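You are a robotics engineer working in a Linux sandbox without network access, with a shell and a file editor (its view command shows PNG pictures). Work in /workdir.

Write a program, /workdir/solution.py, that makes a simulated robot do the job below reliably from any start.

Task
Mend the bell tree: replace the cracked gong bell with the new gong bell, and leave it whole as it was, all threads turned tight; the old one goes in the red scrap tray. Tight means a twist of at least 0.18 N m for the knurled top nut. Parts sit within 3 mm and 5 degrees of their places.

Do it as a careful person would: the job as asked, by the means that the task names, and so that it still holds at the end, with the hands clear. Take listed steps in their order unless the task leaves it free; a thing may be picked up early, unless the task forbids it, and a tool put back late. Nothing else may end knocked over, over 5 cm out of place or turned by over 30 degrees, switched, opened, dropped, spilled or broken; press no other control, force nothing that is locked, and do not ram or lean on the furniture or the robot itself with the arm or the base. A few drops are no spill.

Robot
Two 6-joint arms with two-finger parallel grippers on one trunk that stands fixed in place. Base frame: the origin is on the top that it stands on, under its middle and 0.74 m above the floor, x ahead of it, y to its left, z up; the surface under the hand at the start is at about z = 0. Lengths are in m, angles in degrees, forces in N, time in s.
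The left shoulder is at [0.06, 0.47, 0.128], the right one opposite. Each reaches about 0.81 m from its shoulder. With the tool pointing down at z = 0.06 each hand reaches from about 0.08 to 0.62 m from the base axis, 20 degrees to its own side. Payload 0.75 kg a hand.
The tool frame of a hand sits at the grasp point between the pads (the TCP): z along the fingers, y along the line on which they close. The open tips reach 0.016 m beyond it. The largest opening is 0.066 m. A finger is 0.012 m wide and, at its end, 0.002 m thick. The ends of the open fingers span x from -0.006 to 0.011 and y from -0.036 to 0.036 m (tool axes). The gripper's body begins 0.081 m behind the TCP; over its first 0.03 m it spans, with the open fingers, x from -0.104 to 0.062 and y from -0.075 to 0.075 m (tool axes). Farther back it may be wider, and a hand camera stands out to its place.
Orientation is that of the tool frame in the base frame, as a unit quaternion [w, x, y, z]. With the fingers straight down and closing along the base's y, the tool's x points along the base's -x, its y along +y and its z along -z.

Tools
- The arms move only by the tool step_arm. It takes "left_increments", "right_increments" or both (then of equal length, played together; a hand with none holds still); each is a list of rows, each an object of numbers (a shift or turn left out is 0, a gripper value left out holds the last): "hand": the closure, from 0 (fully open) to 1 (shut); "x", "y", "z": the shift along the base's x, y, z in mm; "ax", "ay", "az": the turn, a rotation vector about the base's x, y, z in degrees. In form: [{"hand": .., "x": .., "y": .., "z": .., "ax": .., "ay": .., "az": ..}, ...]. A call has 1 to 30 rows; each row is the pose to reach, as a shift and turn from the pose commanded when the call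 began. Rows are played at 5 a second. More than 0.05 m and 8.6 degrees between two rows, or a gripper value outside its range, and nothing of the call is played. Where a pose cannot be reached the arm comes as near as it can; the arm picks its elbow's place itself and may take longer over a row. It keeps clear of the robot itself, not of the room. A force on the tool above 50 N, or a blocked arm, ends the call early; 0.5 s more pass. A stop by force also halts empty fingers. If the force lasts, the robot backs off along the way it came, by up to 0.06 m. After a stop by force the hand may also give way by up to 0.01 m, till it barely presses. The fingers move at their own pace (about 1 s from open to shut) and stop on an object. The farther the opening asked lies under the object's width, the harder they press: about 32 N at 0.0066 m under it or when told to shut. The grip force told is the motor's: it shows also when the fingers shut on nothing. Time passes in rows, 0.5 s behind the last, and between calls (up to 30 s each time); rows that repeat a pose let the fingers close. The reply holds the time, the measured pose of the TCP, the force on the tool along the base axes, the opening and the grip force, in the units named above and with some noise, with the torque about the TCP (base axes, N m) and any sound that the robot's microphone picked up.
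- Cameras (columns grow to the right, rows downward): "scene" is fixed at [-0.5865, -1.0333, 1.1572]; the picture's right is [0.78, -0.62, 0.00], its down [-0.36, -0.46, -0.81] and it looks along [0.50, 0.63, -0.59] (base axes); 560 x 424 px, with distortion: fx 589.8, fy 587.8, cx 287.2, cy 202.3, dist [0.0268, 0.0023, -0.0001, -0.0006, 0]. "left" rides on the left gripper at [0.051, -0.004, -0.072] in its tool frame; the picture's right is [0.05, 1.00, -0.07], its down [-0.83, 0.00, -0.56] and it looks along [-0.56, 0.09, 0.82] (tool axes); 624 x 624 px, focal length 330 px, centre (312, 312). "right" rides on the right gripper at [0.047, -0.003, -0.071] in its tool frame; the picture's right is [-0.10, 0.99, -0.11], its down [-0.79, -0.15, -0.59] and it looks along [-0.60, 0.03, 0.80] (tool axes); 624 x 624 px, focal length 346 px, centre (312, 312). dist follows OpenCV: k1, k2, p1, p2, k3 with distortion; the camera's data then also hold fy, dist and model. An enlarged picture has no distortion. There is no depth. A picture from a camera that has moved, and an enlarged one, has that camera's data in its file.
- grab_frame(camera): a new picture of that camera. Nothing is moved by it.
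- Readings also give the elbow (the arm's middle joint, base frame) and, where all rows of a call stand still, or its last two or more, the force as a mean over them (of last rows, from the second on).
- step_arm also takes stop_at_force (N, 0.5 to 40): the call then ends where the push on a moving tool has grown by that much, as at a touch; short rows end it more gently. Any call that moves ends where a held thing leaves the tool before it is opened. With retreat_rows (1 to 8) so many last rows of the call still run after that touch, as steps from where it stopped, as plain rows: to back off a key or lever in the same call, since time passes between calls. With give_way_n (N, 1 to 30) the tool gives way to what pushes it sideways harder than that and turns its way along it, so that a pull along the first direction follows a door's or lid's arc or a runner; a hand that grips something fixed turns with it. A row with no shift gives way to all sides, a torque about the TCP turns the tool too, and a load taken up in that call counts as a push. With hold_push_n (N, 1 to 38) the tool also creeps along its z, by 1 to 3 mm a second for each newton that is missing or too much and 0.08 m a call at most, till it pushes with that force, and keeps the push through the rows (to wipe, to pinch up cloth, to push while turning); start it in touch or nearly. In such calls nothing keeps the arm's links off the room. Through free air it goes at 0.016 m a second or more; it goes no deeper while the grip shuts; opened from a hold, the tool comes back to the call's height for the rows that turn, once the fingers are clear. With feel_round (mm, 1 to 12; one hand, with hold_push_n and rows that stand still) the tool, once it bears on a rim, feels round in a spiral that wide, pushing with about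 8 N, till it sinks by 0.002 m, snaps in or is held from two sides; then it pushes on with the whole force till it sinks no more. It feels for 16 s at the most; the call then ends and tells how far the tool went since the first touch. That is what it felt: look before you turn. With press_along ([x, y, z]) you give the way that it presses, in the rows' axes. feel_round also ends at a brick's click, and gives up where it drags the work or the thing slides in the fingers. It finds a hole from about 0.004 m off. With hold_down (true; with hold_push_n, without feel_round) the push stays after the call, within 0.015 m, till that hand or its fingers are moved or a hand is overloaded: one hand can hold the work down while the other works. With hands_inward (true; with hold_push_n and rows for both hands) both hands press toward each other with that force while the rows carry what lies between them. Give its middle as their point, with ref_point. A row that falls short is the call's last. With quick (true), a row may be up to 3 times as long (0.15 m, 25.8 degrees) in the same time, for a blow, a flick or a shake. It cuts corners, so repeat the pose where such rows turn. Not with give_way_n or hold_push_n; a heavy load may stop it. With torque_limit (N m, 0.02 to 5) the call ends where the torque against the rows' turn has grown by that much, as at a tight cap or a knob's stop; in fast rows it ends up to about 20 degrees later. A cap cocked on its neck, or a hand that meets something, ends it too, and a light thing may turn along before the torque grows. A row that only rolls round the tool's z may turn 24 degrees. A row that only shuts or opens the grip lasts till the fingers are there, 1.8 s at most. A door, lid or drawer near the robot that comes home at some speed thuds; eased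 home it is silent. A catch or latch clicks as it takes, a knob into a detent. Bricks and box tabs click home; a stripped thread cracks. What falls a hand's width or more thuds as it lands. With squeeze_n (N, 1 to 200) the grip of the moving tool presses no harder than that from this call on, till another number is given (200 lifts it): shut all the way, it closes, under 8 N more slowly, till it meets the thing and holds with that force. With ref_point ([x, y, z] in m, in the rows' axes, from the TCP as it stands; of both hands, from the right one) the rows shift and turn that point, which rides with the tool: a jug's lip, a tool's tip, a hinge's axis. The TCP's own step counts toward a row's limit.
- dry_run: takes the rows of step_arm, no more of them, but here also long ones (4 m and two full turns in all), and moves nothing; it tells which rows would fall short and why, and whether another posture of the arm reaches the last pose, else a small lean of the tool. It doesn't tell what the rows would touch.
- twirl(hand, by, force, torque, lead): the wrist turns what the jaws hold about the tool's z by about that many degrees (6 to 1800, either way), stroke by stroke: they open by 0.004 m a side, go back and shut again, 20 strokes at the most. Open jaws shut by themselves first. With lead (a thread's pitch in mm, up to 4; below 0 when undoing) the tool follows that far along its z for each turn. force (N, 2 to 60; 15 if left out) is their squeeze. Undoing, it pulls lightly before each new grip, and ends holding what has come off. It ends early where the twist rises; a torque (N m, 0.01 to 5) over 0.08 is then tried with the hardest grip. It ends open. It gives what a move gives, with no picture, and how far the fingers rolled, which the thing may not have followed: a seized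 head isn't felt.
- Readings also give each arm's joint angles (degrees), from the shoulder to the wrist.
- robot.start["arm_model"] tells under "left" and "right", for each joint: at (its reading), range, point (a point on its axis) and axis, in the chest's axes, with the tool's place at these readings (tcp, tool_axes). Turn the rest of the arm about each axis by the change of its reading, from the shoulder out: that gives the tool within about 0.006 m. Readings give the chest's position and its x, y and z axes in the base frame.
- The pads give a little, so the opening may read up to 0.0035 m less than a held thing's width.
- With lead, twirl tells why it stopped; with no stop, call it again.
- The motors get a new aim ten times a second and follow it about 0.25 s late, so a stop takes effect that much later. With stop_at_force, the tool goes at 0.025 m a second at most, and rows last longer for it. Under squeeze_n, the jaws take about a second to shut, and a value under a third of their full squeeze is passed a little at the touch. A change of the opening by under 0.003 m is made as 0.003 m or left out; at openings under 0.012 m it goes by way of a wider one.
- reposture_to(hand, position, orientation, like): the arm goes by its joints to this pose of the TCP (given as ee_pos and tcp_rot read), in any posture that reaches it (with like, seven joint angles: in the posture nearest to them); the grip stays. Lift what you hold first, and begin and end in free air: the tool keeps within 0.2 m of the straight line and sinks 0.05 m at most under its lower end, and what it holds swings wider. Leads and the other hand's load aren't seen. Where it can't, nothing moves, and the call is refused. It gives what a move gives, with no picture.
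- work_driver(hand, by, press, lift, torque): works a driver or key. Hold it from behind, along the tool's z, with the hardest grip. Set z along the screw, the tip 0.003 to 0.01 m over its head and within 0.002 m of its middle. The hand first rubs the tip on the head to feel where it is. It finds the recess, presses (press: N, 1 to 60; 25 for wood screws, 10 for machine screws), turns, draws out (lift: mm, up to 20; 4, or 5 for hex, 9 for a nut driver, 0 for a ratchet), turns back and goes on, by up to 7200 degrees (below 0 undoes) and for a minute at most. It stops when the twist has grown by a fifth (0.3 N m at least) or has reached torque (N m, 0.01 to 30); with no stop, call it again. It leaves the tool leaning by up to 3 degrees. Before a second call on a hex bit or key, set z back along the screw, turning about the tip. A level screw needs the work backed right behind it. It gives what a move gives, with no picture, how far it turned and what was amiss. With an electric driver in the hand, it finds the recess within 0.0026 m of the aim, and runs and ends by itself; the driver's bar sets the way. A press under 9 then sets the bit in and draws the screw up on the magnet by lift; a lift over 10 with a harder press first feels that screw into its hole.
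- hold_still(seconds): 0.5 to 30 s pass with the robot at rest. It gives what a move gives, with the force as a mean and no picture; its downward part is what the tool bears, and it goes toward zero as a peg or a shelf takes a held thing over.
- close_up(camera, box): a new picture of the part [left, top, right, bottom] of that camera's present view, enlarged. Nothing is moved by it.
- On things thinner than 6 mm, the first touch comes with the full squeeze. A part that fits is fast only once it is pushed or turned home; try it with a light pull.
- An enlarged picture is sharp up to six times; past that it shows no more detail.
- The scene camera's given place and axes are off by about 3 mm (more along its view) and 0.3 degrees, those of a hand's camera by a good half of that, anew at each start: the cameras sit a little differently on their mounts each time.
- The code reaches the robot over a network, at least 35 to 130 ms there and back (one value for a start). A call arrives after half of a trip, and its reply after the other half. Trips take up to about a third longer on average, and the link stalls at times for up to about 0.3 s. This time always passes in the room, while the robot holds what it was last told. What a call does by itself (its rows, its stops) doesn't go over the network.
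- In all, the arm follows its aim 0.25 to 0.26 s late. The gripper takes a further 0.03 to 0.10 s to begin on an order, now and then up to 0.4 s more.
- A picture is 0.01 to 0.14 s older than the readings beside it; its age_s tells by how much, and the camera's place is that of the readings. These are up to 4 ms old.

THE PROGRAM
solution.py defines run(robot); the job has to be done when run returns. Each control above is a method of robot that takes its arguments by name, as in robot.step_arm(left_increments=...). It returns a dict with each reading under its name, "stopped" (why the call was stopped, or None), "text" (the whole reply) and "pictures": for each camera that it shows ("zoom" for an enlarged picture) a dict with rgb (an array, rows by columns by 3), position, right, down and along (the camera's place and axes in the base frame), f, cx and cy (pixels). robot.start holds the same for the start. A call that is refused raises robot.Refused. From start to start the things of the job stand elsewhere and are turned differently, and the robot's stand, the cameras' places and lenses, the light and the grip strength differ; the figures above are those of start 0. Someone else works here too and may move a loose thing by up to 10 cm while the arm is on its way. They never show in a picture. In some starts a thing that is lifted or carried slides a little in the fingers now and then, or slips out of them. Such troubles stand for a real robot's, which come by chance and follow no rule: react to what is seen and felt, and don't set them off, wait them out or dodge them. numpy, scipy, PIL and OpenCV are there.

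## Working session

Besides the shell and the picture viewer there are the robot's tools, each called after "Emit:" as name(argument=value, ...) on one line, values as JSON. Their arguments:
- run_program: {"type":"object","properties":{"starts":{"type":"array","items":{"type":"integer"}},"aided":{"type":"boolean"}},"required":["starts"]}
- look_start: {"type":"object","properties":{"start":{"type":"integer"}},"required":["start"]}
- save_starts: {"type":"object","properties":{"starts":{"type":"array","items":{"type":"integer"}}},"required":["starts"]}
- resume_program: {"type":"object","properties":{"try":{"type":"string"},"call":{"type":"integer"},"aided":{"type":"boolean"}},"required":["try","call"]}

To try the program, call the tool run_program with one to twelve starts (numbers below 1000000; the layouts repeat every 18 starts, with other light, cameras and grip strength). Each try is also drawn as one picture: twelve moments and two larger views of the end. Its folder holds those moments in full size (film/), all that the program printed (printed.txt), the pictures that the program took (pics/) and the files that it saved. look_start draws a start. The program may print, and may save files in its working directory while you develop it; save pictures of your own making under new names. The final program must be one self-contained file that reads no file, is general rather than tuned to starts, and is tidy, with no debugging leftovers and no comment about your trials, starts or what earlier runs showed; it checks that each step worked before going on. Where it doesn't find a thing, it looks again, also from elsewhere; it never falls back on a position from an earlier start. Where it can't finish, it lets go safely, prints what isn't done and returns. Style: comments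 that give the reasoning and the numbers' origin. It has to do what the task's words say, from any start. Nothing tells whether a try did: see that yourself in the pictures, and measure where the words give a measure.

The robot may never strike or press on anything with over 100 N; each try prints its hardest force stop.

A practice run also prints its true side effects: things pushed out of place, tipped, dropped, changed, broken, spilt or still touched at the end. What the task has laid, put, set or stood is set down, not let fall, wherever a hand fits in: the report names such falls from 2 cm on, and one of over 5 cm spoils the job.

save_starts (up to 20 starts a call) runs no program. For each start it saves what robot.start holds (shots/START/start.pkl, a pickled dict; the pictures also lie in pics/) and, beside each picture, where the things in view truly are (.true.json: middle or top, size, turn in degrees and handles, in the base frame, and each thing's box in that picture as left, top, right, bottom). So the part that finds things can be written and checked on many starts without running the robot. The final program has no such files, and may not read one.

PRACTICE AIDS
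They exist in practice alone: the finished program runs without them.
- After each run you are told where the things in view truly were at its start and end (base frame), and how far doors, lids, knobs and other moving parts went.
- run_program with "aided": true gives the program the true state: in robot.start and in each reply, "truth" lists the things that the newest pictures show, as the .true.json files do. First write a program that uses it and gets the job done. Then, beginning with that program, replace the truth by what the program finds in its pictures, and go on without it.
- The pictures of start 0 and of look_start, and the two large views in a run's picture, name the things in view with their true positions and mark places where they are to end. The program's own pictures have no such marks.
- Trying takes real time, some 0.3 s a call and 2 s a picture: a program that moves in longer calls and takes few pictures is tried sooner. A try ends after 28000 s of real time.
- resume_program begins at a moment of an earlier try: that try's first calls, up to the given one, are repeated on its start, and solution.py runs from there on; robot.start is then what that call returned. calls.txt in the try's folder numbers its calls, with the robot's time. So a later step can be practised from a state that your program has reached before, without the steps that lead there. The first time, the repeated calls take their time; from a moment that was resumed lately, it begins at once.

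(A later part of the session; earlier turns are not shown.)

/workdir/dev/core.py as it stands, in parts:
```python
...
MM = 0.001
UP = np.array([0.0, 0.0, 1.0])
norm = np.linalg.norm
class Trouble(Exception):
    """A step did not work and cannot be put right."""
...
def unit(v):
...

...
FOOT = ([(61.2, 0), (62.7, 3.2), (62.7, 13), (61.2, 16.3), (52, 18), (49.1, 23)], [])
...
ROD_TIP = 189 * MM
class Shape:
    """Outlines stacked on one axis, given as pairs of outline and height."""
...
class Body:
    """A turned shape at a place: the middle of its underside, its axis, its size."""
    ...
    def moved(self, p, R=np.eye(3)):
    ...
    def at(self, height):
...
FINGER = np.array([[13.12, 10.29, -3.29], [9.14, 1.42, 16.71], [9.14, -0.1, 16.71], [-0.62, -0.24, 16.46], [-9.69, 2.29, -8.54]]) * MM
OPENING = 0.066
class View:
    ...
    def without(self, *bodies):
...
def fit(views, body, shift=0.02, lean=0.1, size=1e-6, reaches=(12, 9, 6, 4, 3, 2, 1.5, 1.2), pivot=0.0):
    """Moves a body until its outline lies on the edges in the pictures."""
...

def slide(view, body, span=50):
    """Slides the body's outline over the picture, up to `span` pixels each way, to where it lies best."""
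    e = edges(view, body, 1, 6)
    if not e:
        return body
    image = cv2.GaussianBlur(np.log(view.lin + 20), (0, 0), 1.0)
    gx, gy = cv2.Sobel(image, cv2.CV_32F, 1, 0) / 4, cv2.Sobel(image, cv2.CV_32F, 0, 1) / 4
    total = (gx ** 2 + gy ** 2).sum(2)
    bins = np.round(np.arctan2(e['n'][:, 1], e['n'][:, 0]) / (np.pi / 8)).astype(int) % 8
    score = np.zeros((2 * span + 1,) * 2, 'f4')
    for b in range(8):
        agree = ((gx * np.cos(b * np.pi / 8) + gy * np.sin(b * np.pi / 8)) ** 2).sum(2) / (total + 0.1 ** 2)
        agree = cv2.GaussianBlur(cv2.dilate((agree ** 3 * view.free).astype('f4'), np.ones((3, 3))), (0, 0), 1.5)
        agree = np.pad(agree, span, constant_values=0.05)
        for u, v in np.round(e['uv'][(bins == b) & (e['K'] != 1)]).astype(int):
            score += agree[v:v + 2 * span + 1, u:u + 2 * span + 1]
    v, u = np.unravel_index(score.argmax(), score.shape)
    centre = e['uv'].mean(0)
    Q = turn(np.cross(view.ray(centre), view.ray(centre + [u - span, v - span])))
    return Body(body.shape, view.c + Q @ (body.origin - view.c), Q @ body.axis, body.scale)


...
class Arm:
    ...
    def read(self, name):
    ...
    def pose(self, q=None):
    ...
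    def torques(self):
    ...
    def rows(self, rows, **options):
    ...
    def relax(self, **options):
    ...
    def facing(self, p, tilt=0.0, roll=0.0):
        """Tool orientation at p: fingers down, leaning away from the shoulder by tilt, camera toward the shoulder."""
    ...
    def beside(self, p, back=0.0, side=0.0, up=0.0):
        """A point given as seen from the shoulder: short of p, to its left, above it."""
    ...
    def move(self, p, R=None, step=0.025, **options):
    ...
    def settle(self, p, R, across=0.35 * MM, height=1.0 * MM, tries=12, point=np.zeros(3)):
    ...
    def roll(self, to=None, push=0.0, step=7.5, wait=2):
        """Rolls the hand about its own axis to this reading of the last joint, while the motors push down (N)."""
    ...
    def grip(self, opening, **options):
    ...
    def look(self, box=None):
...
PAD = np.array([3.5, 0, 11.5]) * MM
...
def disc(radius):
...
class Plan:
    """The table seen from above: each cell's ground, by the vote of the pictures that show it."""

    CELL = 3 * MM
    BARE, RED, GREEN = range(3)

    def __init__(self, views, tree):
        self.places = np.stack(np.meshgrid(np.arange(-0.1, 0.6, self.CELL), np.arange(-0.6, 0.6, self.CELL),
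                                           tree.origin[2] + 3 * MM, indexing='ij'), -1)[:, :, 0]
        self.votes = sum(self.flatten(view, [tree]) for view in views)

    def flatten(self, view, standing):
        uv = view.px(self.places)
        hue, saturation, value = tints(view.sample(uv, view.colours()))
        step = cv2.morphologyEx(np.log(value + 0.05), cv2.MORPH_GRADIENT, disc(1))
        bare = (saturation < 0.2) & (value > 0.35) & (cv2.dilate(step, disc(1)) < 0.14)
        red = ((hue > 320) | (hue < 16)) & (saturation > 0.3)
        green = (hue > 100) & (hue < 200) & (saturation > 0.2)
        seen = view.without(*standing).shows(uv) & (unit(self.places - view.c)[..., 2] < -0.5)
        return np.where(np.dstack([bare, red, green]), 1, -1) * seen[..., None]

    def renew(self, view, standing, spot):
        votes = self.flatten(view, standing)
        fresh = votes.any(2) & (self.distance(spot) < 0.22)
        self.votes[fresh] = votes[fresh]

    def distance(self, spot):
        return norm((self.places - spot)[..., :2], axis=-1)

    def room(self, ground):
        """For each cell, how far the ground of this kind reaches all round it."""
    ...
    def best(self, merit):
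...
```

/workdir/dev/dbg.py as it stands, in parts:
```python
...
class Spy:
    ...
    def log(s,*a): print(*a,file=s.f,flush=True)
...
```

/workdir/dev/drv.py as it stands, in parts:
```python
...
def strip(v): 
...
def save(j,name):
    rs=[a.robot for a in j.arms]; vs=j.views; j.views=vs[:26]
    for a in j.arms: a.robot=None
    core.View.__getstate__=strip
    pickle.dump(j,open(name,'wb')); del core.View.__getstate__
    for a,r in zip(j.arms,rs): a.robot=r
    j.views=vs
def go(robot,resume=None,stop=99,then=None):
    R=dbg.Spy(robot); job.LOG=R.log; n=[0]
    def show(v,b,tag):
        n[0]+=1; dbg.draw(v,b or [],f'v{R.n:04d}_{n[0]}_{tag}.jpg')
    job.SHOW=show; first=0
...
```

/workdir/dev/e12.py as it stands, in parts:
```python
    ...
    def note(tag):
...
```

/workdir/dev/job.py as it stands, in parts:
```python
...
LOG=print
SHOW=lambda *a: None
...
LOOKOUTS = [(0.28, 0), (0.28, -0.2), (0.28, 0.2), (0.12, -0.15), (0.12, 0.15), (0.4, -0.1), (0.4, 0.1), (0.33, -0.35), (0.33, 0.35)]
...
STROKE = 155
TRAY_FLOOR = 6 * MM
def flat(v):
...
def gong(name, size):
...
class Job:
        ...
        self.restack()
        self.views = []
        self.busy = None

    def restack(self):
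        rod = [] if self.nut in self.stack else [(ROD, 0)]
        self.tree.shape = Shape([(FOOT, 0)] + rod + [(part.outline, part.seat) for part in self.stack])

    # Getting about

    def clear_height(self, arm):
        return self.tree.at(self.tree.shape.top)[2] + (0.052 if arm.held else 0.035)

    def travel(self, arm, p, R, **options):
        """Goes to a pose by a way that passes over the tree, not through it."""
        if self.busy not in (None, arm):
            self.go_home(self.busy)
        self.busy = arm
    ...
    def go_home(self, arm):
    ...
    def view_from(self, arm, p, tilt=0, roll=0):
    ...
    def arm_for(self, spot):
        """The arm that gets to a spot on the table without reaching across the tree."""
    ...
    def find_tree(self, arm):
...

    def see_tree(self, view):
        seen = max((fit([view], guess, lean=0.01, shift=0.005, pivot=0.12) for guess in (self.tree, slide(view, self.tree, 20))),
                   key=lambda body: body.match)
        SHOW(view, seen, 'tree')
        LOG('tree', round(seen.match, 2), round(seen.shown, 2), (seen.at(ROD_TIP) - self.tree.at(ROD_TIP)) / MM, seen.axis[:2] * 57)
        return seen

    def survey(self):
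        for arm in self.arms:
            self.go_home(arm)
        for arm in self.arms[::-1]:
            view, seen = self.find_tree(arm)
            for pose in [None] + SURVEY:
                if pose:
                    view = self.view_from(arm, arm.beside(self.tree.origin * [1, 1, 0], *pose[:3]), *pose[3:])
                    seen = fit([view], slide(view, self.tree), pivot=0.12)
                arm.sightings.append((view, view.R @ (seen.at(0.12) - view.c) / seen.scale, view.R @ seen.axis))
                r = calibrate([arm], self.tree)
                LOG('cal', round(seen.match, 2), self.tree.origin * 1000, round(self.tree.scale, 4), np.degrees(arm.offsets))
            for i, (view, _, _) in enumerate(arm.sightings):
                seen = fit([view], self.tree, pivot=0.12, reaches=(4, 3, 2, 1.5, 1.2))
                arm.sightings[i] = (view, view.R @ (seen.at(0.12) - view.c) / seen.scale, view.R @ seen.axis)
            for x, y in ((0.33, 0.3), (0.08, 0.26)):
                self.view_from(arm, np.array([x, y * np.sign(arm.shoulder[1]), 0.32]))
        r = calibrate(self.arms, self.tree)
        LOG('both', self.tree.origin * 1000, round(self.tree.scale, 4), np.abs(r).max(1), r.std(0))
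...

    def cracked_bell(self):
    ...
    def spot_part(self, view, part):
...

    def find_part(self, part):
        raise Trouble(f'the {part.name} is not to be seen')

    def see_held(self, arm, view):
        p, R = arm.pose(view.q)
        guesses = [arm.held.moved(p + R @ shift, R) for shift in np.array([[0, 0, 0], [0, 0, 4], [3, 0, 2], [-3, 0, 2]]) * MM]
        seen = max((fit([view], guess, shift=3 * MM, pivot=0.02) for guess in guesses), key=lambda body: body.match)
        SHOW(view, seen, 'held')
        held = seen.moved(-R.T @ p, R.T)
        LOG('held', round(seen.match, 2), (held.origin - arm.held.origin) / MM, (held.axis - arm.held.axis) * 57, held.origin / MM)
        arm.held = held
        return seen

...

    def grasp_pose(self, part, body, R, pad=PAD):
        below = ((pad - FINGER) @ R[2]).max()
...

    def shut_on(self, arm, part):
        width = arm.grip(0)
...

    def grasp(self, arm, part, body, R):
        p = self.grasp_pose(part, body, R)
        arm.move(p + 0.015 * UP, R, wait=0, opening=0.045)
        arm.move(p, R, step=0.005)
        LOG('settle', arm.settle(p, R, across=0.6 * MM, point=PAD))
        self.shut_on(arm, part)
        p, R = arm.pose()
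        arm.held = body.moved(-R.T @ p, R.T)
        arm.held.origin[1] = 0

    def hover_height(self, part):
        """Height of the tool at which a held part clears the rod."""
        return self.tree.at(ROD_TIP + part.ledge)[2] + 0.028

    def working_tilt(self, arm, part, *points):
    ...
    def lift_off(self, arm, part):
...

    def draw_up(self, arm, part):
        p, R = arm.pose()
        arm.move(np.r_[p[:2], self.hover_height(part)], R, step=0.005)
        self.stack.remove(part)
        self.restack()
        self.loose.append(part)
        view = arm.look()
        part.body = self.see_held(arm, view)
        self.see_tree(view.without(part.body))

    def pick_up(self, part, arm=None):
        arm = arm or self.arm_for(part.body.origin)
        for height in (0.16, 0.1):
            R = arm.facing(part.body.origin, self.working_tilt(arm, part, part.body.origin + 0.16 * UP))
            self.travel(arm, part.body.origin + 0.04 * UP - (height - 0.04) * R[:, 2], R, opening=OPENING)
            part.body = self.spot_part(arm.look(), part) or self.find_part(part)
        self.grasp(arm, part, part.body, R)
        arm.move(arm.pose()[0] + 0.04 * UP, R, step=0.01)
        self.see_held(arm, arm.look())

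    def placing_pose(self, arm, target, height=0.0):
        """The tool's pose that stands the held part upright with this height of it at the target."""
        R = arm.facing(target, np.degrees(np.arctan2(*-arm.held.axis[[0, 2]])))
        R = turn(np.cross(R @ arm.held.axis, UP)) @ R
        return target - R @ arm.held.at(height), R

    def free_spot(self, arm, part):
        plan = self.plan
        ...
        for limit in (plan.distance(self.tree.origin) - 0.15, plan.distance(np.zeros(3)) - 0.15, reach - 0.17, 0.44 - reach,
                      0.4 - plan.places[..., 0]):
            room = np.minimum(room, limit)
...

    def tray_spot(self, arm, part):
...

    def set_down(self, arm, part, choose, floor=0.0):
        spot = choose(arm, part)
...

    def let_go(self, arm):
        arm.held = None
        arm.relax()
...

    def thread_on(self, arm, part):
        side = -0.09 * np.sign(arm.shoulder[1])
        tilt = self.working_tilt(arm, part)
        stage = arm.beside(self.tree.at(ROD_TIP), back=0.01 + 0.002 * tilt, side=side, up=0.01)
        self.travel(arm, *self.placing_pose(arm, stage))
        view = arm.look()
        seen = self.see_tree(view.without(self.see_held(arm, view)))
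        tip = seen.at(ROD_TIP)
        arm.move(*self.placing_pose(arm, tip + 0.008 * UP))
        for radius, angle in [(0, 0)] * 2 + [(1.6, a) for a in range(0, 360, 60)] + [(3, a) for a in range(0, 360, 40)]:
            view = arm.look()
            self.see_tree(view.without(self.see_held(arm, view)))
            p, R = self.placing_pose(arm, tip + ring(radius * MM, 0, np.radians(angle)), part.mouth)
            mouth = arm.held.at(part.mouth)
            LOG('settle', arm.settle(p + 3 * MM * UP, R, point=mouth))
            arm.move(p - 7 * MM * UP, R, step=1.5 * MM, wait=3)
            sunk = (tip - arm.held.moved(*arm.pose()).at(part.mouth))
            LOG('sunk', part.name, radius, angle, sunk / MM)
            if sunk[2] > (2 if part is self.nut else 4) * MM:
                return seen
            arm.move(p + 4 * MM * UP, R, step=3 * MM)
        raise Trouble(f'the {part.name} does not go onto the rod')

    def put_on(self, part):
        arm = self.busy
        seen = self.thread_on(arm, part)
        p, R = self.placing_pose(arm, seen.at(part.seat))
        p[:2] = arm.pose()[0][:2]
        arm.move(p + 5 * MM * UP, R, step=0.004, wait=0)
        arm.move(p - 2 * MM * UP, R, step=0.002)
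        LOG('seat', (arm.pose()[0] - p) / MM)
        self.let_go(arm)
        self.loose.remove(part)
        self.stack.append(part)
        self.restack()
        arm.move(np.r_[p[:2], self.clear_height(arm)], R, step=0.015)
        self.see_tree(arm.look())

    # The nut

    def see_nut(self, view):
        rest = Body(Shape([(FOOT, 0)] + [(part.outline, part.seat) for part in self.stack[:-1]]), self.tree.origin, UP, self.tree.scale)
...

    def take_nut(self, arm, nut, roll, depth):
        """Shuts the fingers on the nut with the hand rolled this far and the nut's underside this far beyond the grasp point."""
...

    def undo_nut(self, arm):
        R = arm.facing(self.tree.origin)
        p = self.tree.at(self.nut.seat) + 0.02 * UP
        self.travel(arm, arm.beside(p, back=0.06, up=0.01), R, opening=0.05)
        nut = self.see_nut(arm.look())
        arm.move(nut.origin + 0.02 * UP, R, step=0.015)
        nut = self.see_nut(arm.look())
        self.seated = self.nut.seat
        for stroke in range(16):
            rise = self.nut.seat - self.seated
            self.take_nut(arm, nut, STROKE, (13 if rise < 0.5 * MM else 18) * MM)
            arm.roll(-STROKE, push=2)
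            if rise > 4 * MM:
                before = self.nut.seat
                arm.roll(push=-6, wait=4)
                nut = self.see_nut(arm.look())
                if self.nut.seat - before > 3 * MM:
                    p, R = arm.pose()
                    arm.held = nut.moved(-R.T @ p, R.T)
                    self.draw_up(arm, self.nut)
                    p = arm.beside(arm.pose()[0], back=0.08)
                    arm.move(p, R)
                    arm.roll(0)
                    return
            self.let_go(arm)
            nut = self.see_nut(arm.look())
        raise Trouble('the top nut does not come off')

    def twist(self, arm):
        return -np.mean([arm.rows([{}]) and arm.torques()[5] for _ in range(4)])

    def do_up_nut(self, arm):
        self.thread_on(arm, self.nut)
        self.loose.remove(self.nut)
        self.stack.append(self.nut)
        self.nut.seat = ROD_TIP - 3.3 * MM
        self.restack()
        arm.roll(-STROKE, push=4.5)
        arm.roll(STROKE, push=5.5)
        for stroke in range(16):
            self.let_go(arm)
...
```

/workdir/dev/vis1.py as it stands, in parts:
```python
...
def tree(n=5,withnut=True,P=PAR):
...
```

```bash
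cd /workdir && ls runs/022_start1/pics | sed -n '1,6p;60,64p'; ls runs/022_start1/pics | wc -l; du -sh runs/022_start1/* | sort -h | tail -3; grep -n -B62 '^twists' runs/022_start1/log.txt | sed 's/  */ /g' | cut -c1-170 | awk 'NR<18 || NR%5==3'
```

```text
000_left.json
000_left.png
000_right.json
000_right.png
000_scene.json
000_scene.png
110_right.png
122_right.json
122_right.png
135_right.json
135_right.png
182
38M	runs/022_start1/s8.pkl
38M	runs/022_start1/s9.pkl
44M	runs/022_start1/pics
607-#490 step_ r (1, [0, 0, 0]) t 966.9 p [ 300.7 -116.9 188.2] F [1.15, 1.66, 1.58] T [0.06, -0.27, 0.07] w 23.2 33.5 r 154.4 
608-#491 step_ r (1, [0, 0, 0]) t 967.7 p [ 300.7 -116.9 188.2] F [1.34, 1.39, 1.82] T [0.11, -0.25, 0.04] w 23.2 33.2 r 154.4 
609-twist 0.0492336539490803
610-#492 step_ r (3, [2.1, 0.7, 6.0]) t 968.9 p [ 300.7 -116.9 188.2] F [1.82, 1.57, 1.79] T [0.06, 0.0, -0.03] w 23.2 32.8 r 154.4 
611-#493 step_ r (5, [-0.0, -0.0, 0.0]) t 970.9 p [ 300.7 -116.9 188.2] F [-0.45, -0.7, -2.11] T [0.18, -0.09, 0.0] w 45.3 0.1 r 154.4 
612-#494 step_ r (3, [0, 0, 0]) t 972.0 p [ 300.7 -116.9 188.2] F [-0.61, -0.97, -2.49] T [0.18, -0.07, 0.0] w 45.3 0.1 r 154.4 
613-nut 0.45 0.58 height 179.24 [ 302.91 -104.57 170.07]
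614-#496 step_ r (23, [0.0, -0.1, -1.3]) t 977.7 p [ 301.3 -116.6 187.9] F [0.8, 1.9, 0.1] T [0.1, -0.14, -0.06] w 45.3 0.1 r -7.3 
615-#497 step_ r (22, [-0.2, 0.0, 0.0]) t 982.7 p [ 301.6 -117.4 188. ] F [2.2, 2.86, 0.15] T [-0.03, 0.09, -0.01] w 45.3 0.0 r -154.8 
616-#498 step_ r (4, [-3.0, -1.3, 1.0]) t 984.0 p [ 298.8 -118.3 186.1] F [6.55, 9.2, 2.15] T [-0.12, 0.21, 0.0] w 45.3 0.0 r -154.2 
617-#499 step_ r (3, [2.2, 2.4, -3.1]) t 985.2 p [ 299.3 -117. 186. ] F [0.17, 0.73, -0.11] T [-0.13, 0.2, -0.03] w 45.3 0.1 r -154.2 
618-#500 step_ r (3, [1.0, -1.5, 0.0]) t 986.4 p [ 300.4 -117.6 186.2] F [2.26, 3.31, 1.02] T [-0.11, 0.16, 0.03] w 45.3 0.1 r -154.2 
619-#501 step_ r (3, [-1.5, -0.5, 0.0]) t 987.6 p [ 300.1 -118.1 186.2] F [-0.35, -0.39, -0.92] T [0.13, -0.04, -0.02] w 45.3 0.0 r -154.2 
620-settle (4, array([-0.43, 0.27, 0.58]))
621-#502 step_ r (5, [0.4, 0.5, -0.0]) t 989.2 p [ 299.2 -117.7 186.1] F [-0.99, -0.95, -0.34] T [-0.16, 0.11, 0.02] w 24.2 32.6 r -154.2 
622-#503 step_ r (3, [0, 0, 0]) t 990.4 p [ 299.2 -117.7 186.1] F [-1.32, -0.93, 0.0] T [-0.07, 0.1, 0.01] w 24.2 32.7 r -154.2 
623-width top nut 24.2 25.351530834423674
624-#504 step_ r (3, [0, 0, 0]) t 991.5 p [ 299.1 -117.5 186.1] F [-1.4, -2.8, 0.1] T [0.05, 0.28, 0.12] w 24.2 32.7 r -145.0 
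629-#509 step_ r (3, [0, 0, 0]) t 995.8 p [ 299. -117.4 186. ] F [-0.4, -1.5, -1.6] T [0.18, 0.16, 0.16] w 24.2 33.4 r -135.1 
634-#514 step_ r (3, [0, 0, 0]) t 1000.1 p [ 299.1 -117.5 185.9] F [0.3, -1.3, -1.1] T [0.06, 0.21, 0.2] w 24.2 33.2 r -125.4 
639-#519 step_ r (3, [0, 0, 0]) t 1004.3 p [ 299.3 -117.6 185.9] F [-2.3, -4.3, -0.5] T [-0.15, 0.01, 0.29] w 24.2 32.7 r -116.1 
644-#524 step_ r (3, [0, 0, 0]) t 1008.6 p [ 298.6 -117.3 185.9] F [-2.9, -4.4, -1.6] T [0.03, 0.06, 0.32] w 24.2 32.9 r -105.5 
649-#529 step_ r (3, [0, 0, 0]) t 1012.9 p [ 297.9 -117. 186. ] F [-1.8, -2.2, -1.0] T [-0.13, 0.17, 0.2] w 23.9 33.3 r -95.1 
654-#534 step_ r (3, [0, 0, 0]) t 1017.4 p [ 297.7 -115.5 185.8] F [-1.0, 1.1, 0.3] T [-0.12, 0.17, 0.25] w 23.2 32.7 r -85.5 
659-#539 step_ r (3, [0, 0, 0]) t 1021.7 p [ 298.6 -116. 185.8] F [1.2, 0.5, -0.1] T [-0.18, 0.12, 0.48] w 23.2 32.4 r -76.7 
664-#544 step_ r (3, [0, 0, 0]) t 1026.0 p [ 299.3 -118.2 185.7] F [-0.6, -1.5, -0.2] T [-0.18, 0.19, 0.56] w 23.2 32.6 r -67.0 
669:twists [0.09 0.12 0.14 0.2 0.21 0.15 0.18 0.29 0.36]
```

```bash
cd /workdir && grep -B46 -A6 '^twists' runs/022_start1/log.txt | sed 's/  */ /g; s/step_ r//; s/\[0, 0, 0\]//' | cut -c1-150
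```

```text
width top nut 24.2 25.351530834423674
#504  (3, ) t 991.5 p [ 299.1 -117.5 186.1] F [-1.4, -2.8, 0.1] T [0.05, 0.28, 0.12] w 24.2 32.7 r -145.0 
#505  (1, ) t 992.3 p [ 299. -117.5 186.1] F [-2.45, -2.81, -0.26] T [0.04, 0.21, 0.09] w 24.2 33.5 r -144.9 
#506  (1, ) t 993.1 p [ 299. -117.5 186.1] F [-2.61, -3.25, -0.34] T [0.16, 0.16, 0.08] w 24.2 32.8 r -144.8 
#507  (1, ) t 993.8 p [ 299. -117.5 186.1] F [-2.8, -3.45, -0.12] T [0.15, 0.07, 0.07] w 24.2 32.6 r -144.7 
#508  (1, ) t 994.6 p [ 299. -117.5 186.1] F [-3.07, -3.4, -0.18] T [0.18, 0.07, 0.09] w 24.2 33.2 r -144.7 
#509  (3, ) t 995.8 p [ 299. -117.4 186. ] F [-0.4, -1.5, -1.6] T [0.18, 0.16, 0.16] w 24.2 33.4 r -135.1 
#510  (1, ) t 996.6 p [ 299. -117.4 186. ] F [-1.15, -1.5, -1.8] T [0.17, 0.12, 0.12] w 24.2 33.4 r -134.9 
#511  (1, ) t 997.3 p [ 299. -117.4 186. ] F [-0.9, -1.45, -1.75] T [0.17, 0.08, 0.13] w 24.2 32.9 r -134.7 
#512  (1, ) t 998.1 p [ 299. -117.4 186. ] F [-1.25, -1.41, -1.52] T [0.16, 0.11, 0.08] w 24.2 33.0 r -134.6 
#513  (1, ) t 998.9 p [ 299. -117.4 186. ] F [-1.29, -1.54, -1.4] T [0.2, 0.07, 0.09] w 24.2 32.7 r -134.5 
#514  (3, ) t 1000.1 p [ 299.1 -117.5 185.9] F [0.3, -1.3, -1.1] T [0.06, 0.21, 0.2] w 24.2 33.2 r -125.4 
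#515  (1, ) t 1000.8 p [ 299.1 -117.5 185.9] F [-0.66, -0.89, -1.19] T [0.04, 0.16, 0.17] w 24.2 32.9 r -125.1 
#516  (1, ) t 1001.6 p [ 299.1 -117.5 185.9] F [-0.39, -1.13, -1.78] T [0.02, 0.13, 0.16] w 24.2 32.9 r -124.9 
#517  (1, ) t 1002.4 p [ 299.1 -117.5 185.9] F [-1.09, -0.99, -1.88] T [0.03, 0.11, 0.12] w 24.2 33.2 r -124.7 
#518  (1, ) t 1003.1 p [ 299.1 -117.5 185.9] F [-0.84, -0.62, -1.86] T [0.07, 0.11, 0.09] w 24.2 33.3 r -124.7 
#519  (3, ) t 1004.3 p [ 299.3 -117.6 185.9] F [-2.3, -4.3, -0.5] T [-0.15, 0.01, 0.29] w 24.2 32.7 r -116.1 
#520  (1, ) t 1005.1 p [ 299.4 -117.6 185.9] F [-2.44, -4.02, -1.19] T [-0.15, -0.02, 0.25] w 24.2 32.8 r -115.6 
#521  (1, ) t 1005.9 p [ 299.4 -117.6 185.9] F [-2.53, -3.59, -1.16] T [-0.14, -0.03, 0.2] w 24.2 32.5 r -115.4 
#522  (1, ) t 1006.6 p [ 299.4 -117.6 185.9] F [-2.7, -3.45, -1.3] T [-0.16, -0.08, 0.21] w 24.2 32.8 r -115.2 
#523  (1, ) t 1007.4 p [ 299.4 -117.6 185.9] F [-2.56, -3.94, -1.47] T [-0.18, -0.02, 0.17] w 24.2 33.3 r -115.1 
#524  (3, ) t 1008.6 p [ 298.6 -117.3 185.9] F [-2.9, -4.4, -1.6] T [0.03, 0.06, 0.32] w 24.2 32.9 r -105.5 
#525  (1, ) t 1009.4 p [ 298.7 -117.3 185.9] F [-2.66, -3.86, -1.67] T [-0.01, 0.12, 0.27] w 24.2 32.5 r -105.2 
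#526  (1, ) t 1010.1 p [ 298.7 -117.3 185.9] F [-2.93, -3.95, -1.67] T [-0.02, 0.11, 0.2] w 24.2 33.0 r -104.9 
#527  (1, ) t 1010.9 p [ 298.7 -117.3 185.9] F [-2.88, -3.57, -2.0] T [-0.02, 0.1, 0.19] w 24.2 33.0 r -104.8 
#528  (1, ) t 1011.7 p [ 298.7 -117.3 185.9] F [-2.83, -3.85, -1.67] T [-0.01, 0.1, 0.19] w 24.2 33.2 r -104.7 
#529  (3, ) t 1012.9 p [ 297.9 -117. 186. ] F [-1.8, -2.2, -1.0] T [-0.13, 0.17, 0.2] w 23.9 33.3 r -95.1 
#530  (1, ) t 1013.6 p [ 297.9 -117. 186. ] F [-0.06, 0.39, -0.16] T [-0.25, 0.19, 0.2] w 23.9 32.9 r -94.9 
#531  (1, ) t 1014.6 p [ 297.9 -117. 186. ] F [0.0, 0.59, 0.07] T [-0.18, 0.18, 0.16] w 23.9 32.8 r -94.8 
#532  (1, ) t 1015.3 p [ 297.9 -117. 186. ] F [0.24, 0.4, 0.1] T [-0.22, 0.2, 0.14] w 23.9 32.7 r -94.8 
#533  (1, ) t 1016.1 p [ 297.9 -117. 186. ] F [0.13, 0.93, 0.17] T [-0.22, 0.17, 0.12] w 23.9 32.8 r -94.7 
#534  (3, ) t 1017.4 p [ 297.7 -115.5 185.8] F [-1.0, 1.1, 0.3] T [-0.12, 0.17, 0.25] w 23.2 32.7 r -85.5 
#535  (1, ) t 1018.2 p [ 297.7 -115.4 185.8] F [-0.08, 0.85, 0.1] T [-0.2, 0.08, 0.2] w 23.2 33.0 r -84.9 
#536  (1, ) t 1019.0 p [ 297.7 -115.4 185.8] F [-0.58, 1.03, 0.22] T [-0.21, 0.11, 0.2] w 23.2 32.6 r -84.8 
#537  (1, ) t 1019.7 p [ 297.7 -115.5 185.8] F [-0.31, 1.16, -0.31] T [-0.22, 0.04, 0.18] w 23.2 32.5 r -84.8 
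#538  (1, ) t 1020.5 p [ 297.7 -115.5 185.8] F [-0.36, 0.77, 0.16] T [-0.19, 0.09, 0.17] w 23.2 32.8 r -84.7 
#539  (3, ) t 1021.7 p [ 298.6 -116. 185.8] F [1.2, 0.5, -0.1] T [-0.18, 0.12, 0.48] w 23.2 32.4 r -76.7 
#540  (1, ) t 1022.5 p [ 298.7 -116. 185.8] F [0.21, 0.36, -0.31] T [-0.13, 0.1, 0.34] w 23.2 32.6 r -76.0 
#541  (1, ) t 1023.2 p [ 298.7 -116.1 185.8] F [0.24, 0.74, 0.23] T [-0.13, 0.05, 0.33] w 23.2 32.7 r -75.6 
#542  (1, ) t 1024.0 p [ 298.7 -116.1 185.8] F [0.22, 0.89, 0.14] T [-0.17, 0.06, 0.29] w 23.2 33.0 r -75.3 
#543  (1, ) t 1024.8 p [ 298.8 -116.1 185.8] F [-0.12, 0.6, 0.07] T [-0.15, 0.17, 0.23] w 23.2 33.5 r -75.2 
#544  (3, ) t 1026.0 p [ 299.3 -118.2 185.7] F [-0.6, -1.5, -0.2] T [-0.18, 0.19, 0.56] w 23.2 32.6 r -67.0 
#545  (1, ) t 1026.7 p [ 299.4 -118.2 185.7] F [0.11, -0.74, 0.34] T [-0.27, 0.2, 0.44] w 23.2 33.1 r -66.4 
#546  (1, ) t 1027.5 p [ 299.4 -118.2 185.7] F [0.31, -0.65, 0.11] T [-0.24, 0.18, 0.38] w 23.2 32.5 r -66.0 
#547  (1, ) t 1028.3 p [ 299.5 -118.2 185.7] F [0.12, -0.13, 0.21] T [-0.27, 0.12, 0.32] w 23.2 32.9 r -65.7 
#548  (1, ) t 1029.1 p [ 299.5 -118.2 185.7] F [-0.01, -0.78, -0.03] T [-0.19, 0.1, 0.32] w 23.2 32.6 r -65.5 
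twists [0.09 0.12 0.14 0.2 0.21 0.15 0.18 0.29 0.36]
#549  (3, [-1.2, -0.6, 1.5]) t 1030.2 p [ 299.6 -118.2 185.7] F [3.32, 4.15, 0.04] T [-0.1, 0.16, 0.19] w 23.2 33.0 r -65.3 
#550  (5, [-0.0, 0.0, 0.0]) t 1031.8 p [ 299.2 -118. 185.7] F [2.62, 3.3, -0.04] T [0.06, 0.02, -0.03] w 45.3 0.1 r -63.9 
#551  (3, ) t 1033.0 p [ 299.2 -118. 185.7] F [2.0, 3.37, -0.4] T [0.13, 0.02, -0.01] w 45.3 0.0 r -63.9 
nut 0.46 0.69 height 179.71 [ 305.46 -110.93 170.06]
#553  (4, [-0.9, 1.4, 16.1]) t 1034.9 p [ 298.4 -118.1 196.1] F [0.34, 0.11, -4.41] T [0.21, -0.04, 0.0] w 45.3 0.0 r -64.2 
#554  (12, [0.2, 0.0, -7.3]) t 1037.9 p [ 298. -117.5 196.7] F [-1.93, -3.41, -3.11] T [0.1, -0.12, 0.0] w 45.3 0.1 r 0.0 
```

```bash
cd /workdir && rm -f runs/020*/s*.pkl runs/022_start6/s*.pkl && python3 - <<'E'
s=open('dev/core.py').read()
s=s.replace('''        return np.where(np.dstack([bare, red, green]), 1, -1) * seen[..., None]
''','''        return np.where(np.dstack([bare, red, green, saturation > 0.3]), 1, -1) * seen[..., None]
''').replace("BARE, RED, GREEN = range(3)","BARE, RED, GREEN, COLOURED = range(4)")
a=s.index("    def renew(self"); b=s.index("    def distance(self")
s=s[:a]+'''    def renew(self, view, standing, spot, radius):
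        """Takes in a new picture of the ground round a spot. True if something has been moved there."""
        votes = self.flatten(view, standing)
        votes[..., self.BARE] = np.minimum(self.votes[..., self.BARE], -votes[..., self.COLOURED])
        fresh = (votes[..., self.RED] != 0) & (self.distance(spot) < radius)
        changed = fresh & ((votes > 0) != (self.votes > 0))[..., [self.BARE, self.RED]].any(2)
        self.votes[fresh] = votes[fresh]
        return cv2.erode(changed.astype('u1'), disc(2)).any()

'''+s[b:]
s=s.replace('''def slide(view''','''def best_of(bodies):
    return max(bodies, key=lambda body: body.match, default=None)


def slide(view''')
s=s.replace("Slipped","Missed")
open('dev/core.py','w').write(s)

s=open('dev/job.py').read().replace("Slipped","Missed")
def sub(a,b,new):
    global s
    i=s.index(a); j=s.index(b,i) if b else len(s); s=s[:i]+new+s[j:]
sub("    def see_tree(self","    def survey(",'''    def fit_tree(self, view, tree):
        seen = best_of(fit([view], guess, shift=0.005, lean=1e-4, pivot=0.12) for guess in (tree, slide(view, tree, 25)))
        seen.axis = UP
        return best_of(fit([view], seen.moved(k * MM * view.R[1]), shift=0.005, lean=0.002, pivot=0.12, reaches=(2, 2, 1.5, 1.2))
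                       for k in (-3, -1.5, 0, 1.5, 3))

    def see_tree(self, view):
        seen = self.fit_tree(view, self.tree)
        SHOW(view, seen, 'tree', self.tree)
        LOG('tree', round(seen.match, 2), round(seen.shown, 2), seen.at(ROD_TIP) / MM, seen.axis[:2] * 57)
        if seen.match < 0.3:
            raise Missed('the tree is not as expected')
        self.tree.origin[:2] = seen.at(0.12)[:2]
        return seen

''')
sub("    def find_part(self","    def see_held(",'''    def find_part(self, part):
        places = sorted((np.r_[place, 0] for place in LOOKOUTS), key=lambda place: flat(place - part.body.origin))
        for place in [part.body.origin * [1, 1, 0]] + places:
            arm = self.arm_for(place)
            seen = self.spot_part(self.view_from(arm, arm.beside(place, back=min(0.08, flat(place - arm.shoulder) - 0.18), up=0.28)), part)
            if seen:
                return seen
        raise Trouble(f'the {part.name} is not to be seen')

''')
sub("    def grasp_pose(self","    def shut_on(","")
sub("    def grasp(self","    def hover_height(",'''    def grasp(self, arm, part, body, R):
        pad = PAD * [0.6 if part is self.nut else 1, 1, 1]
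        p = body.at(part.ledge) + (((pad - FINGER) @ R[2]).max() + 1.5 * MM) * UP - R @ pad
        arm.move(p + 0.015 * UP, R, wait=0, opening=0.045)
        arm.move(p, R, step=0.005)
        LOG('settle', arm.settle(p, R, across=0.6 * MM, point=pad))
        self.shut_on(arm, part)
        p, R = arm.pose()
        arm.held = body.moved(-R.T @ p, R.T)
        arm.held.origin[1] = 0

''')
sub("    def draw_up(self","    def placing_pose(",'''    def draw_up(self, arm, part):
        p, R = arm.pose()
        self.note(part, arm.held.moved(p, R))
        arm.move(np.r_[p[:2], self.hover_height(part)], R, step=0.005)
        view = arm.look()
        part.body = self.see_held(arm, view)

    def pick_up(self, arm, part):
        for height in (0.16, 0.1):
            R = arm.facing(part.body.origin, self.working_tilt(arm, part, part.body.origin + 0.16 * UP))
            self.travel(arm, part.body.origin + 0.04 * UP - (height - 0.04) * R[:, 2], R, opening=OPENING)
            seen = self.spot_part(arm.look(), part)
            if not seen or flat(seen.origin - part.body.origin) > height / 5:
                raise Missed(f'the {part.name} is not where it was')
            part.body = seen
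        self.grasp(arm, part, part.body, R)
        arm.move(arm.pose()[0] + 0.04 * UP, R, step=0.01)
        self.see_held(arm, arm.look())

''')
s=s.replace("                      0.4 - plan.places[..., 0]):","                      0.4 - plan.places[..., 0], plan.places[..., 0] + 0.02):")
sub("    def set_down(self","    def let_go(",'''    def look_over(self, arm, spot):
        for side in (-0.14, 0.14) if arm.held else (0,):
            view = self.view_from(arm, arm.beside(spot, back=0.03, side=side, up=0.28))
            self.plan.renew(view, self.standing(arm), spot, 0.2)

    def standing(self, arm):
        return [self.tree] + [part.body for part in self.loose] + ([arm.held.moved(*arm.pose())] if arm.held else [])

    def set_down(self, arm, part, choose, floor=0.0):
        for _ in range(3):
            spot = choose(arm, part)
            if spot is None:
                raise Trouble(f'there is no place for the {part.name}')
            spot[2] = self.tree.origin[2] + floor
            LOG('spot', spot / MM)
            self.travel(arm, *self.placing_pose(arm, spot + 0.035 * UP))
            view = arm.look()
            part.body = self.see_held(arm, view)
            if not self.plan.renew(view, self.standing(arm), spot, 0.12) or _ == 2:
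                break
            LOG('ground changed')
            self.look_over(arm, spot)
        p, R = self.placing_pose(arm, spot)
        arm.move(p + 0.008 * UP, R, step=0.008, wait=0)
        for depth in np.arange(3, 16, 3) * MM:
            arm.move(p - depth * UP, R, step=0.002)
            LOG('down', depth / MM, (arm.pose()[0] - p) / MM)
            if arm.pose()[0][2] - p[2] + depth > 2.5 * MM:
                break
        part.body = arm.held.moved(*arm.pose())
        self.let_go(arm)
        arm.move(arm.pose()[0] + 0.06 * UP, R, step=0.015)
        seen = self.spot_part(arm.look(), part)
        if not seen:
            raise Missed(f'the {part.name} does not stand where it was set down')
        part.body = seen

    def park(self, arm, part):
        self.set_down(arm, part, self.free_spot)

    def scrap(self, arm, part):
        self.set_down(arm, part, self.tray_spot, TRAY_FLOOR)

''')
sub("    def thread_on(self","    # The nut",'''    def thread_on(self, arm, part):
        enough = (2 if part is self.nut else 4) * MM
        for side in np.sign(arm.shoulder[1]) * np.array([-0.085, 0.07, -0.1, -0.07, 0.08]):
            tilt = self.held_tilt(arm)
            self.travel(arm, *self.placing_pose(arm, arm.beside(self.tree.at(ROD_TIP), back=0.01 + 0.002 * tilt, side=side, up=0.012)))
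            view = arm.look()
            part.body = self.see_held(arm, view)
            seen = self.see_tree(view.without(part.body))
            tip = arm.beside(seen.at(ROD_TIP), back=0.4 * MM)
            arm.move(*self.placing_pose(arm, tip + 0.008 * UP))
            part.body = self.see_held(arm, arm.look())
            p, R = self.placing_pose(arm, tip, part.mouth)
            LOG('settle', arm.settle(p + 3 * MM * UP, R, point=arm.held.at(part.mouth)))
            arm.move(p - (enough + 5 * MM) * UP, R, step=1.5 * MM, wait=3)
            for felt in (False, True):
                if felt:
                    arm.relax()
                    arm.rows([{}] * 2, hold_push_n=3, feel_round=3, press_along=[0, 0, -1])
                off = arm.held.moved(*arm.pose()).at(part.mouth) - tip
                out = unit((tip - arm.shoulder) * [1, 1, 0])
                LOG('sunk', part.name, arm.side, round(tilt), felt, np.array([-out, np.cross(UP, out), -UP]) @ off / MM)
                if -off[2] > enough:
                    return seen
            arm.move(p + 0.015 * UP, R, step=0.004)
        raise Trouble(f'the {part.name} does not go onto the rod')

    def put_on(self, arm, part):
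        seen = self.thread_on(arm, part)
        p, R = self.placing_pose(arm, seen.at(part.seat))
        p[:2] = arm.pose()[0][:2]
        arm.move(p + 5 * MM * UP, R, step=0.004, wait=0)
        for depth in (3, 7, 11):
            arm.move(p - depth * MM * UP, R, step=0.002)
            LOG('seat', (arm.pose()[0] - p) / MM)
            if arm.pose()[0][2] - p[2] < 1.5 * MM:
                break
        self.let_go(arm)
        self.note(part)
        arm.move(np.r_[p[:2], self.clear_height(arm)], R, step=0.015)
        if not self.sits(part, arm.look()):
            raise Missed(f'the {part.name} does not sit in its place')

    def sits(self, part, view):
        seen = self.see_tree(view)
        seat = seen.at(part.seat)
        top = fit([view], Body(part.shape, seat, seen.axis, seen.scale), shift=2 * MM, lean=0.03, reaches=(4, 3, 2, 1.5, 1.2))
        SHOW(view, top, 'sits')
        LOG('sits', part.name, round(top.match, 2), (top.origin - seat) / MM, top.axis[:2] * 57)
        return top.match > 0.3 and norm(top.origin - seat) < 3 * MM and flat(top.axis) < np.radians(5)

''')
sub("    def see_nut(self","    def take_nut(",'''    def see_nut(self, view, rises=(-2, 0, 2)):
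        rest = Body(Shape([(FOOT, 0)] + [(part.outline, part.seat) for part in self.stack[:-1]]), self.tree.origin, UP, self.tree.scale)
        nut = Body(self.nut.shape, self.tree.at(self.nut.seat), UP, self.tree.scale)
        guess = rest
        rest = self.fit_tree(view.without(nut), rest)
        nut = best_of(fit([view], Body(nut.shape, rest.at(self.nut.seat + rise * MM), rest.axis, rest.scale),
                          shift=[MM, MM, 3 * MM], lean=0.01, reaches=(6, 4, 3, 2, 1.5, 1.2)) for rise in rises)
        height = (nut.origin - rest.origin) @ rest.axis / rest.scale
        SHOW(view, [rest, nut], 'nut', guess)
        LOG('nut', round(rest.match, 2), round(nut.match, 2), 'height', round(height / MM, 2), nut.origin / MM)
        if min(nut.match, rest.match) < 0.3:
            raise Missed('the top nut is not where it was')
        self.nut.seat, self.tree.origin[:2] = height, rest.at(0.12)[:2]
        self.restack()
        return nut

''')
sub("    def undo_nut(self",None,'''    def undo_nut(self, arm):
        R = arm.facing(self.tree.origin)
        p = self.tree.at(self.nut.seat) + 0.02 * UP
        self.travel(arm, arm.beside(p, back=0.06, up=0.01), R, opening=0.05)
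        nut = self.see_nut(arm.look())
        arm.move(nut.origin + 0.02 * UP, R, step=0.015)
        nut = self.see_nut(arm.look())
        for stroke in range(16):
            self.take_nut(arm, nut, STROKE, (13 if self.nut.seat < 182 * MM else 18) * MM)
            arm.roll(-STROKE, push=2.5)
            if self.nut.seat > 183 * MM:
                before, height = arm.pose()[0][2], self.nut.seat
                arm.roll(push=-6, wait=4)
                rise = (arm.pose()[0][2] - before) / MM
                nut = self.see_nut(arm.look(), (1, rise - 2, rise, rise + 2))
                LOG('pull', rise)
                if self.nut.seat - height > 3 * MM:
                    p, R = arm.pose()
                    arm.held = nut.moved(-R.T @ p, R.T)
                    self.draw_up(arm, self.nut)
                    arm.move(arm.beside(arm.pose()[0], back=0.08), R)
                    arm.roll(0)
                    return
            self.let_go(arm)
            nut = self.see_nut(arm.look())
        raise Trouble('the top nut does not come off')

    def twist(self, arm):
        return -arm.torques()[5]

    def do_up_nut(self, arm, part):
        self.thread_on(arm, part)
        arm.roll(60, push=5.5)
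        self.let_go(arm)
        part.seat = ROD_TIP - 3 * MM
        self.note(part)
        tight = False
        for stroke in range(16):
            nut = self.see_nut(arm.look())
            if tight:
                break
            self.take_nut(arm, nut, -STROKE, 13 * MM)
            twists = [0]
            while not tight and np.degrees(arm.q[5]) < STROKE - 15:
                arm.roll(np.degrees(arm.q[5]) + (30 if twists[-1] < 0.1 else 10), push=5, wait=0)
                twists.append(self.twist(arm))
                tight = twists[-1] > 0.3 and arm.rows([{}]) and self.twist(arm) > 0.22
            LOG('twists', np.array(twists[1:]))
            self.let_go(arm)
        arm.move(arm.beside(arm.pose()[0], up=0.01))
        arm.roll(0)
        arm.move(arm.beside(arm.pose()[0], back=0.07))

    # The whole

    def take(self, arm, part):
        if part in self.loose:
            self.pick_up(arm, part)
        elif part is self.nut:
            self.undo_nut(arm)
        else:
            self.lift_off(arm, part)

    def choose_arm(self, part, put):
        nearest = sorted(self.arms, key=lambda arm: flat(self.tree.origin - arm.shoulder))
        if part is self.nut:
            return nearest[0]
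        if put == self.scrap:
            return self.arm_for(self.tray_spot(None, part))
        if part in self.loose:
            return self.arm_for(part.body.origin)
        return next((arm for arm in nearest if self.free_spot(arm, part) is not None), nearest[0])

    def take_stock(self, arm, part):
        arm.held = None
        arm.grip(0.05)
        arm.roll(0)
        self.go_home(arm)
        self.note(part, part.body or self.tree)
        view, seen = self.find_tree(arm)
        view = self.view_from(arm, arm.beside(self.tree.origin, back=0.07, up=0.27))
        self.note(part)
        if not self.sits(part, view):
            self.note(part, part.body)
            part.body = self.find_part(part)

    def bring(self, part, put):
        for _ in range(5):
            arm = self.choose_arm(part, put)
            try:
                self.take(arm, part)
                put(arm, part)
                return
            except Missed as miss:
                print(miss)
                LOG('MISSED', miss)
                self.take_stock(arm, part)
        raise Trouble(f'the {part.name} could not be brought to its place')

    def steps(self):
        yield self.survey
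        yield self.choose
        for part in [self.nut] + self.above[::-1]:
            yield lambda: self.bring(part, self.park)
        yield lambda: self.bring(self.old, self.scrap)
        for part in [self.new] + self.above:
            yield lambda: self.bring(part, self.put_on)
        yield lambda: self.bring(self.nut, self.do_up_nut)
        yield lambda: self.go_home(self.busy)

    def choose(self):
        size = self.cracked_bell()
        self.old, self.above, self.new = self.stack[size], self.stack[size + 1:-1], gong('new bell', size)
        self.note(self.new, Body(self.new.shape, self.plan.best(self.plan.room(Plan.GREEN))))
        self.new.body = self.find_part(self.new)
''')
s=s.replace('''    # Getting about
''','''    def note(self, part, body=None):
        """Keeps book: the part is off the tree, at `body`, or else on top of the tree."""
        self.stack, self.loose = ([other for other in group if other is not part] for group in (self.stack, self.loose))
        (self.loose if body else self.stack).append(part)
        part.body = body or part.body
        self.restack()

    # Getting about
''')
s=s.replace('''        R = arm.facing(target, np.degrees(np.arctan2(*-arm.held.axis[[0, 2]])))
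''','''        R = arm.facing(target, self.held_tilt(arm))
''').replace('''    def placing_pose(''','''    def held_tilt(self, arm):
        return np.degrees(np.arctan2(*-arm.held.axis[[0, 2]]))

    def placing_pose(''')
open('dev/job.py','w').write(s)
s=open('dev/drv.py').read()
s=s.replace("vs=j.views; j.views=vs[:26]","vs=j.views; j.views=[]\n    if hasattr(j,'old'):\n        for a in j.arms: a.sightings=[]")
s=s.replace('''    def show(v,b,tag):
''','''    def show(v,b,tag,extra=None):
        d=strip(v); d['rgb']=cv2.imencode('.png',v.rgb)[1]; d['free']=cv2.imencode('.png',v.free)[1]
        pickle.dump((R.n,tag,d,b,extra,dict(R.truth)),open('views.pkl','ab'))
''')
open('dev/drv.py','w').write(s)
E
cat > solution.py <<'E'
import sys; sys.path.insert(0,'/workdir/dev')
import drv
def run(robot): drv.go(robot)
E
cat > dev/brief.sh <<'E'
#!/bin/bash
# brief.sh RUN pattern
for d in /workdir/runs/$1*; do echo "## $d"; grep -E "$2" $d/log.txt | sed 's/array//g; s/  */ /g; s/np.float64//g' | cut -c1-${3:-170}; done
E
chmod +x dev/brief.sh; python3 -c "
import sys; sys.path.insert(0,'dev'); import job"
```

```text
(no output)
```

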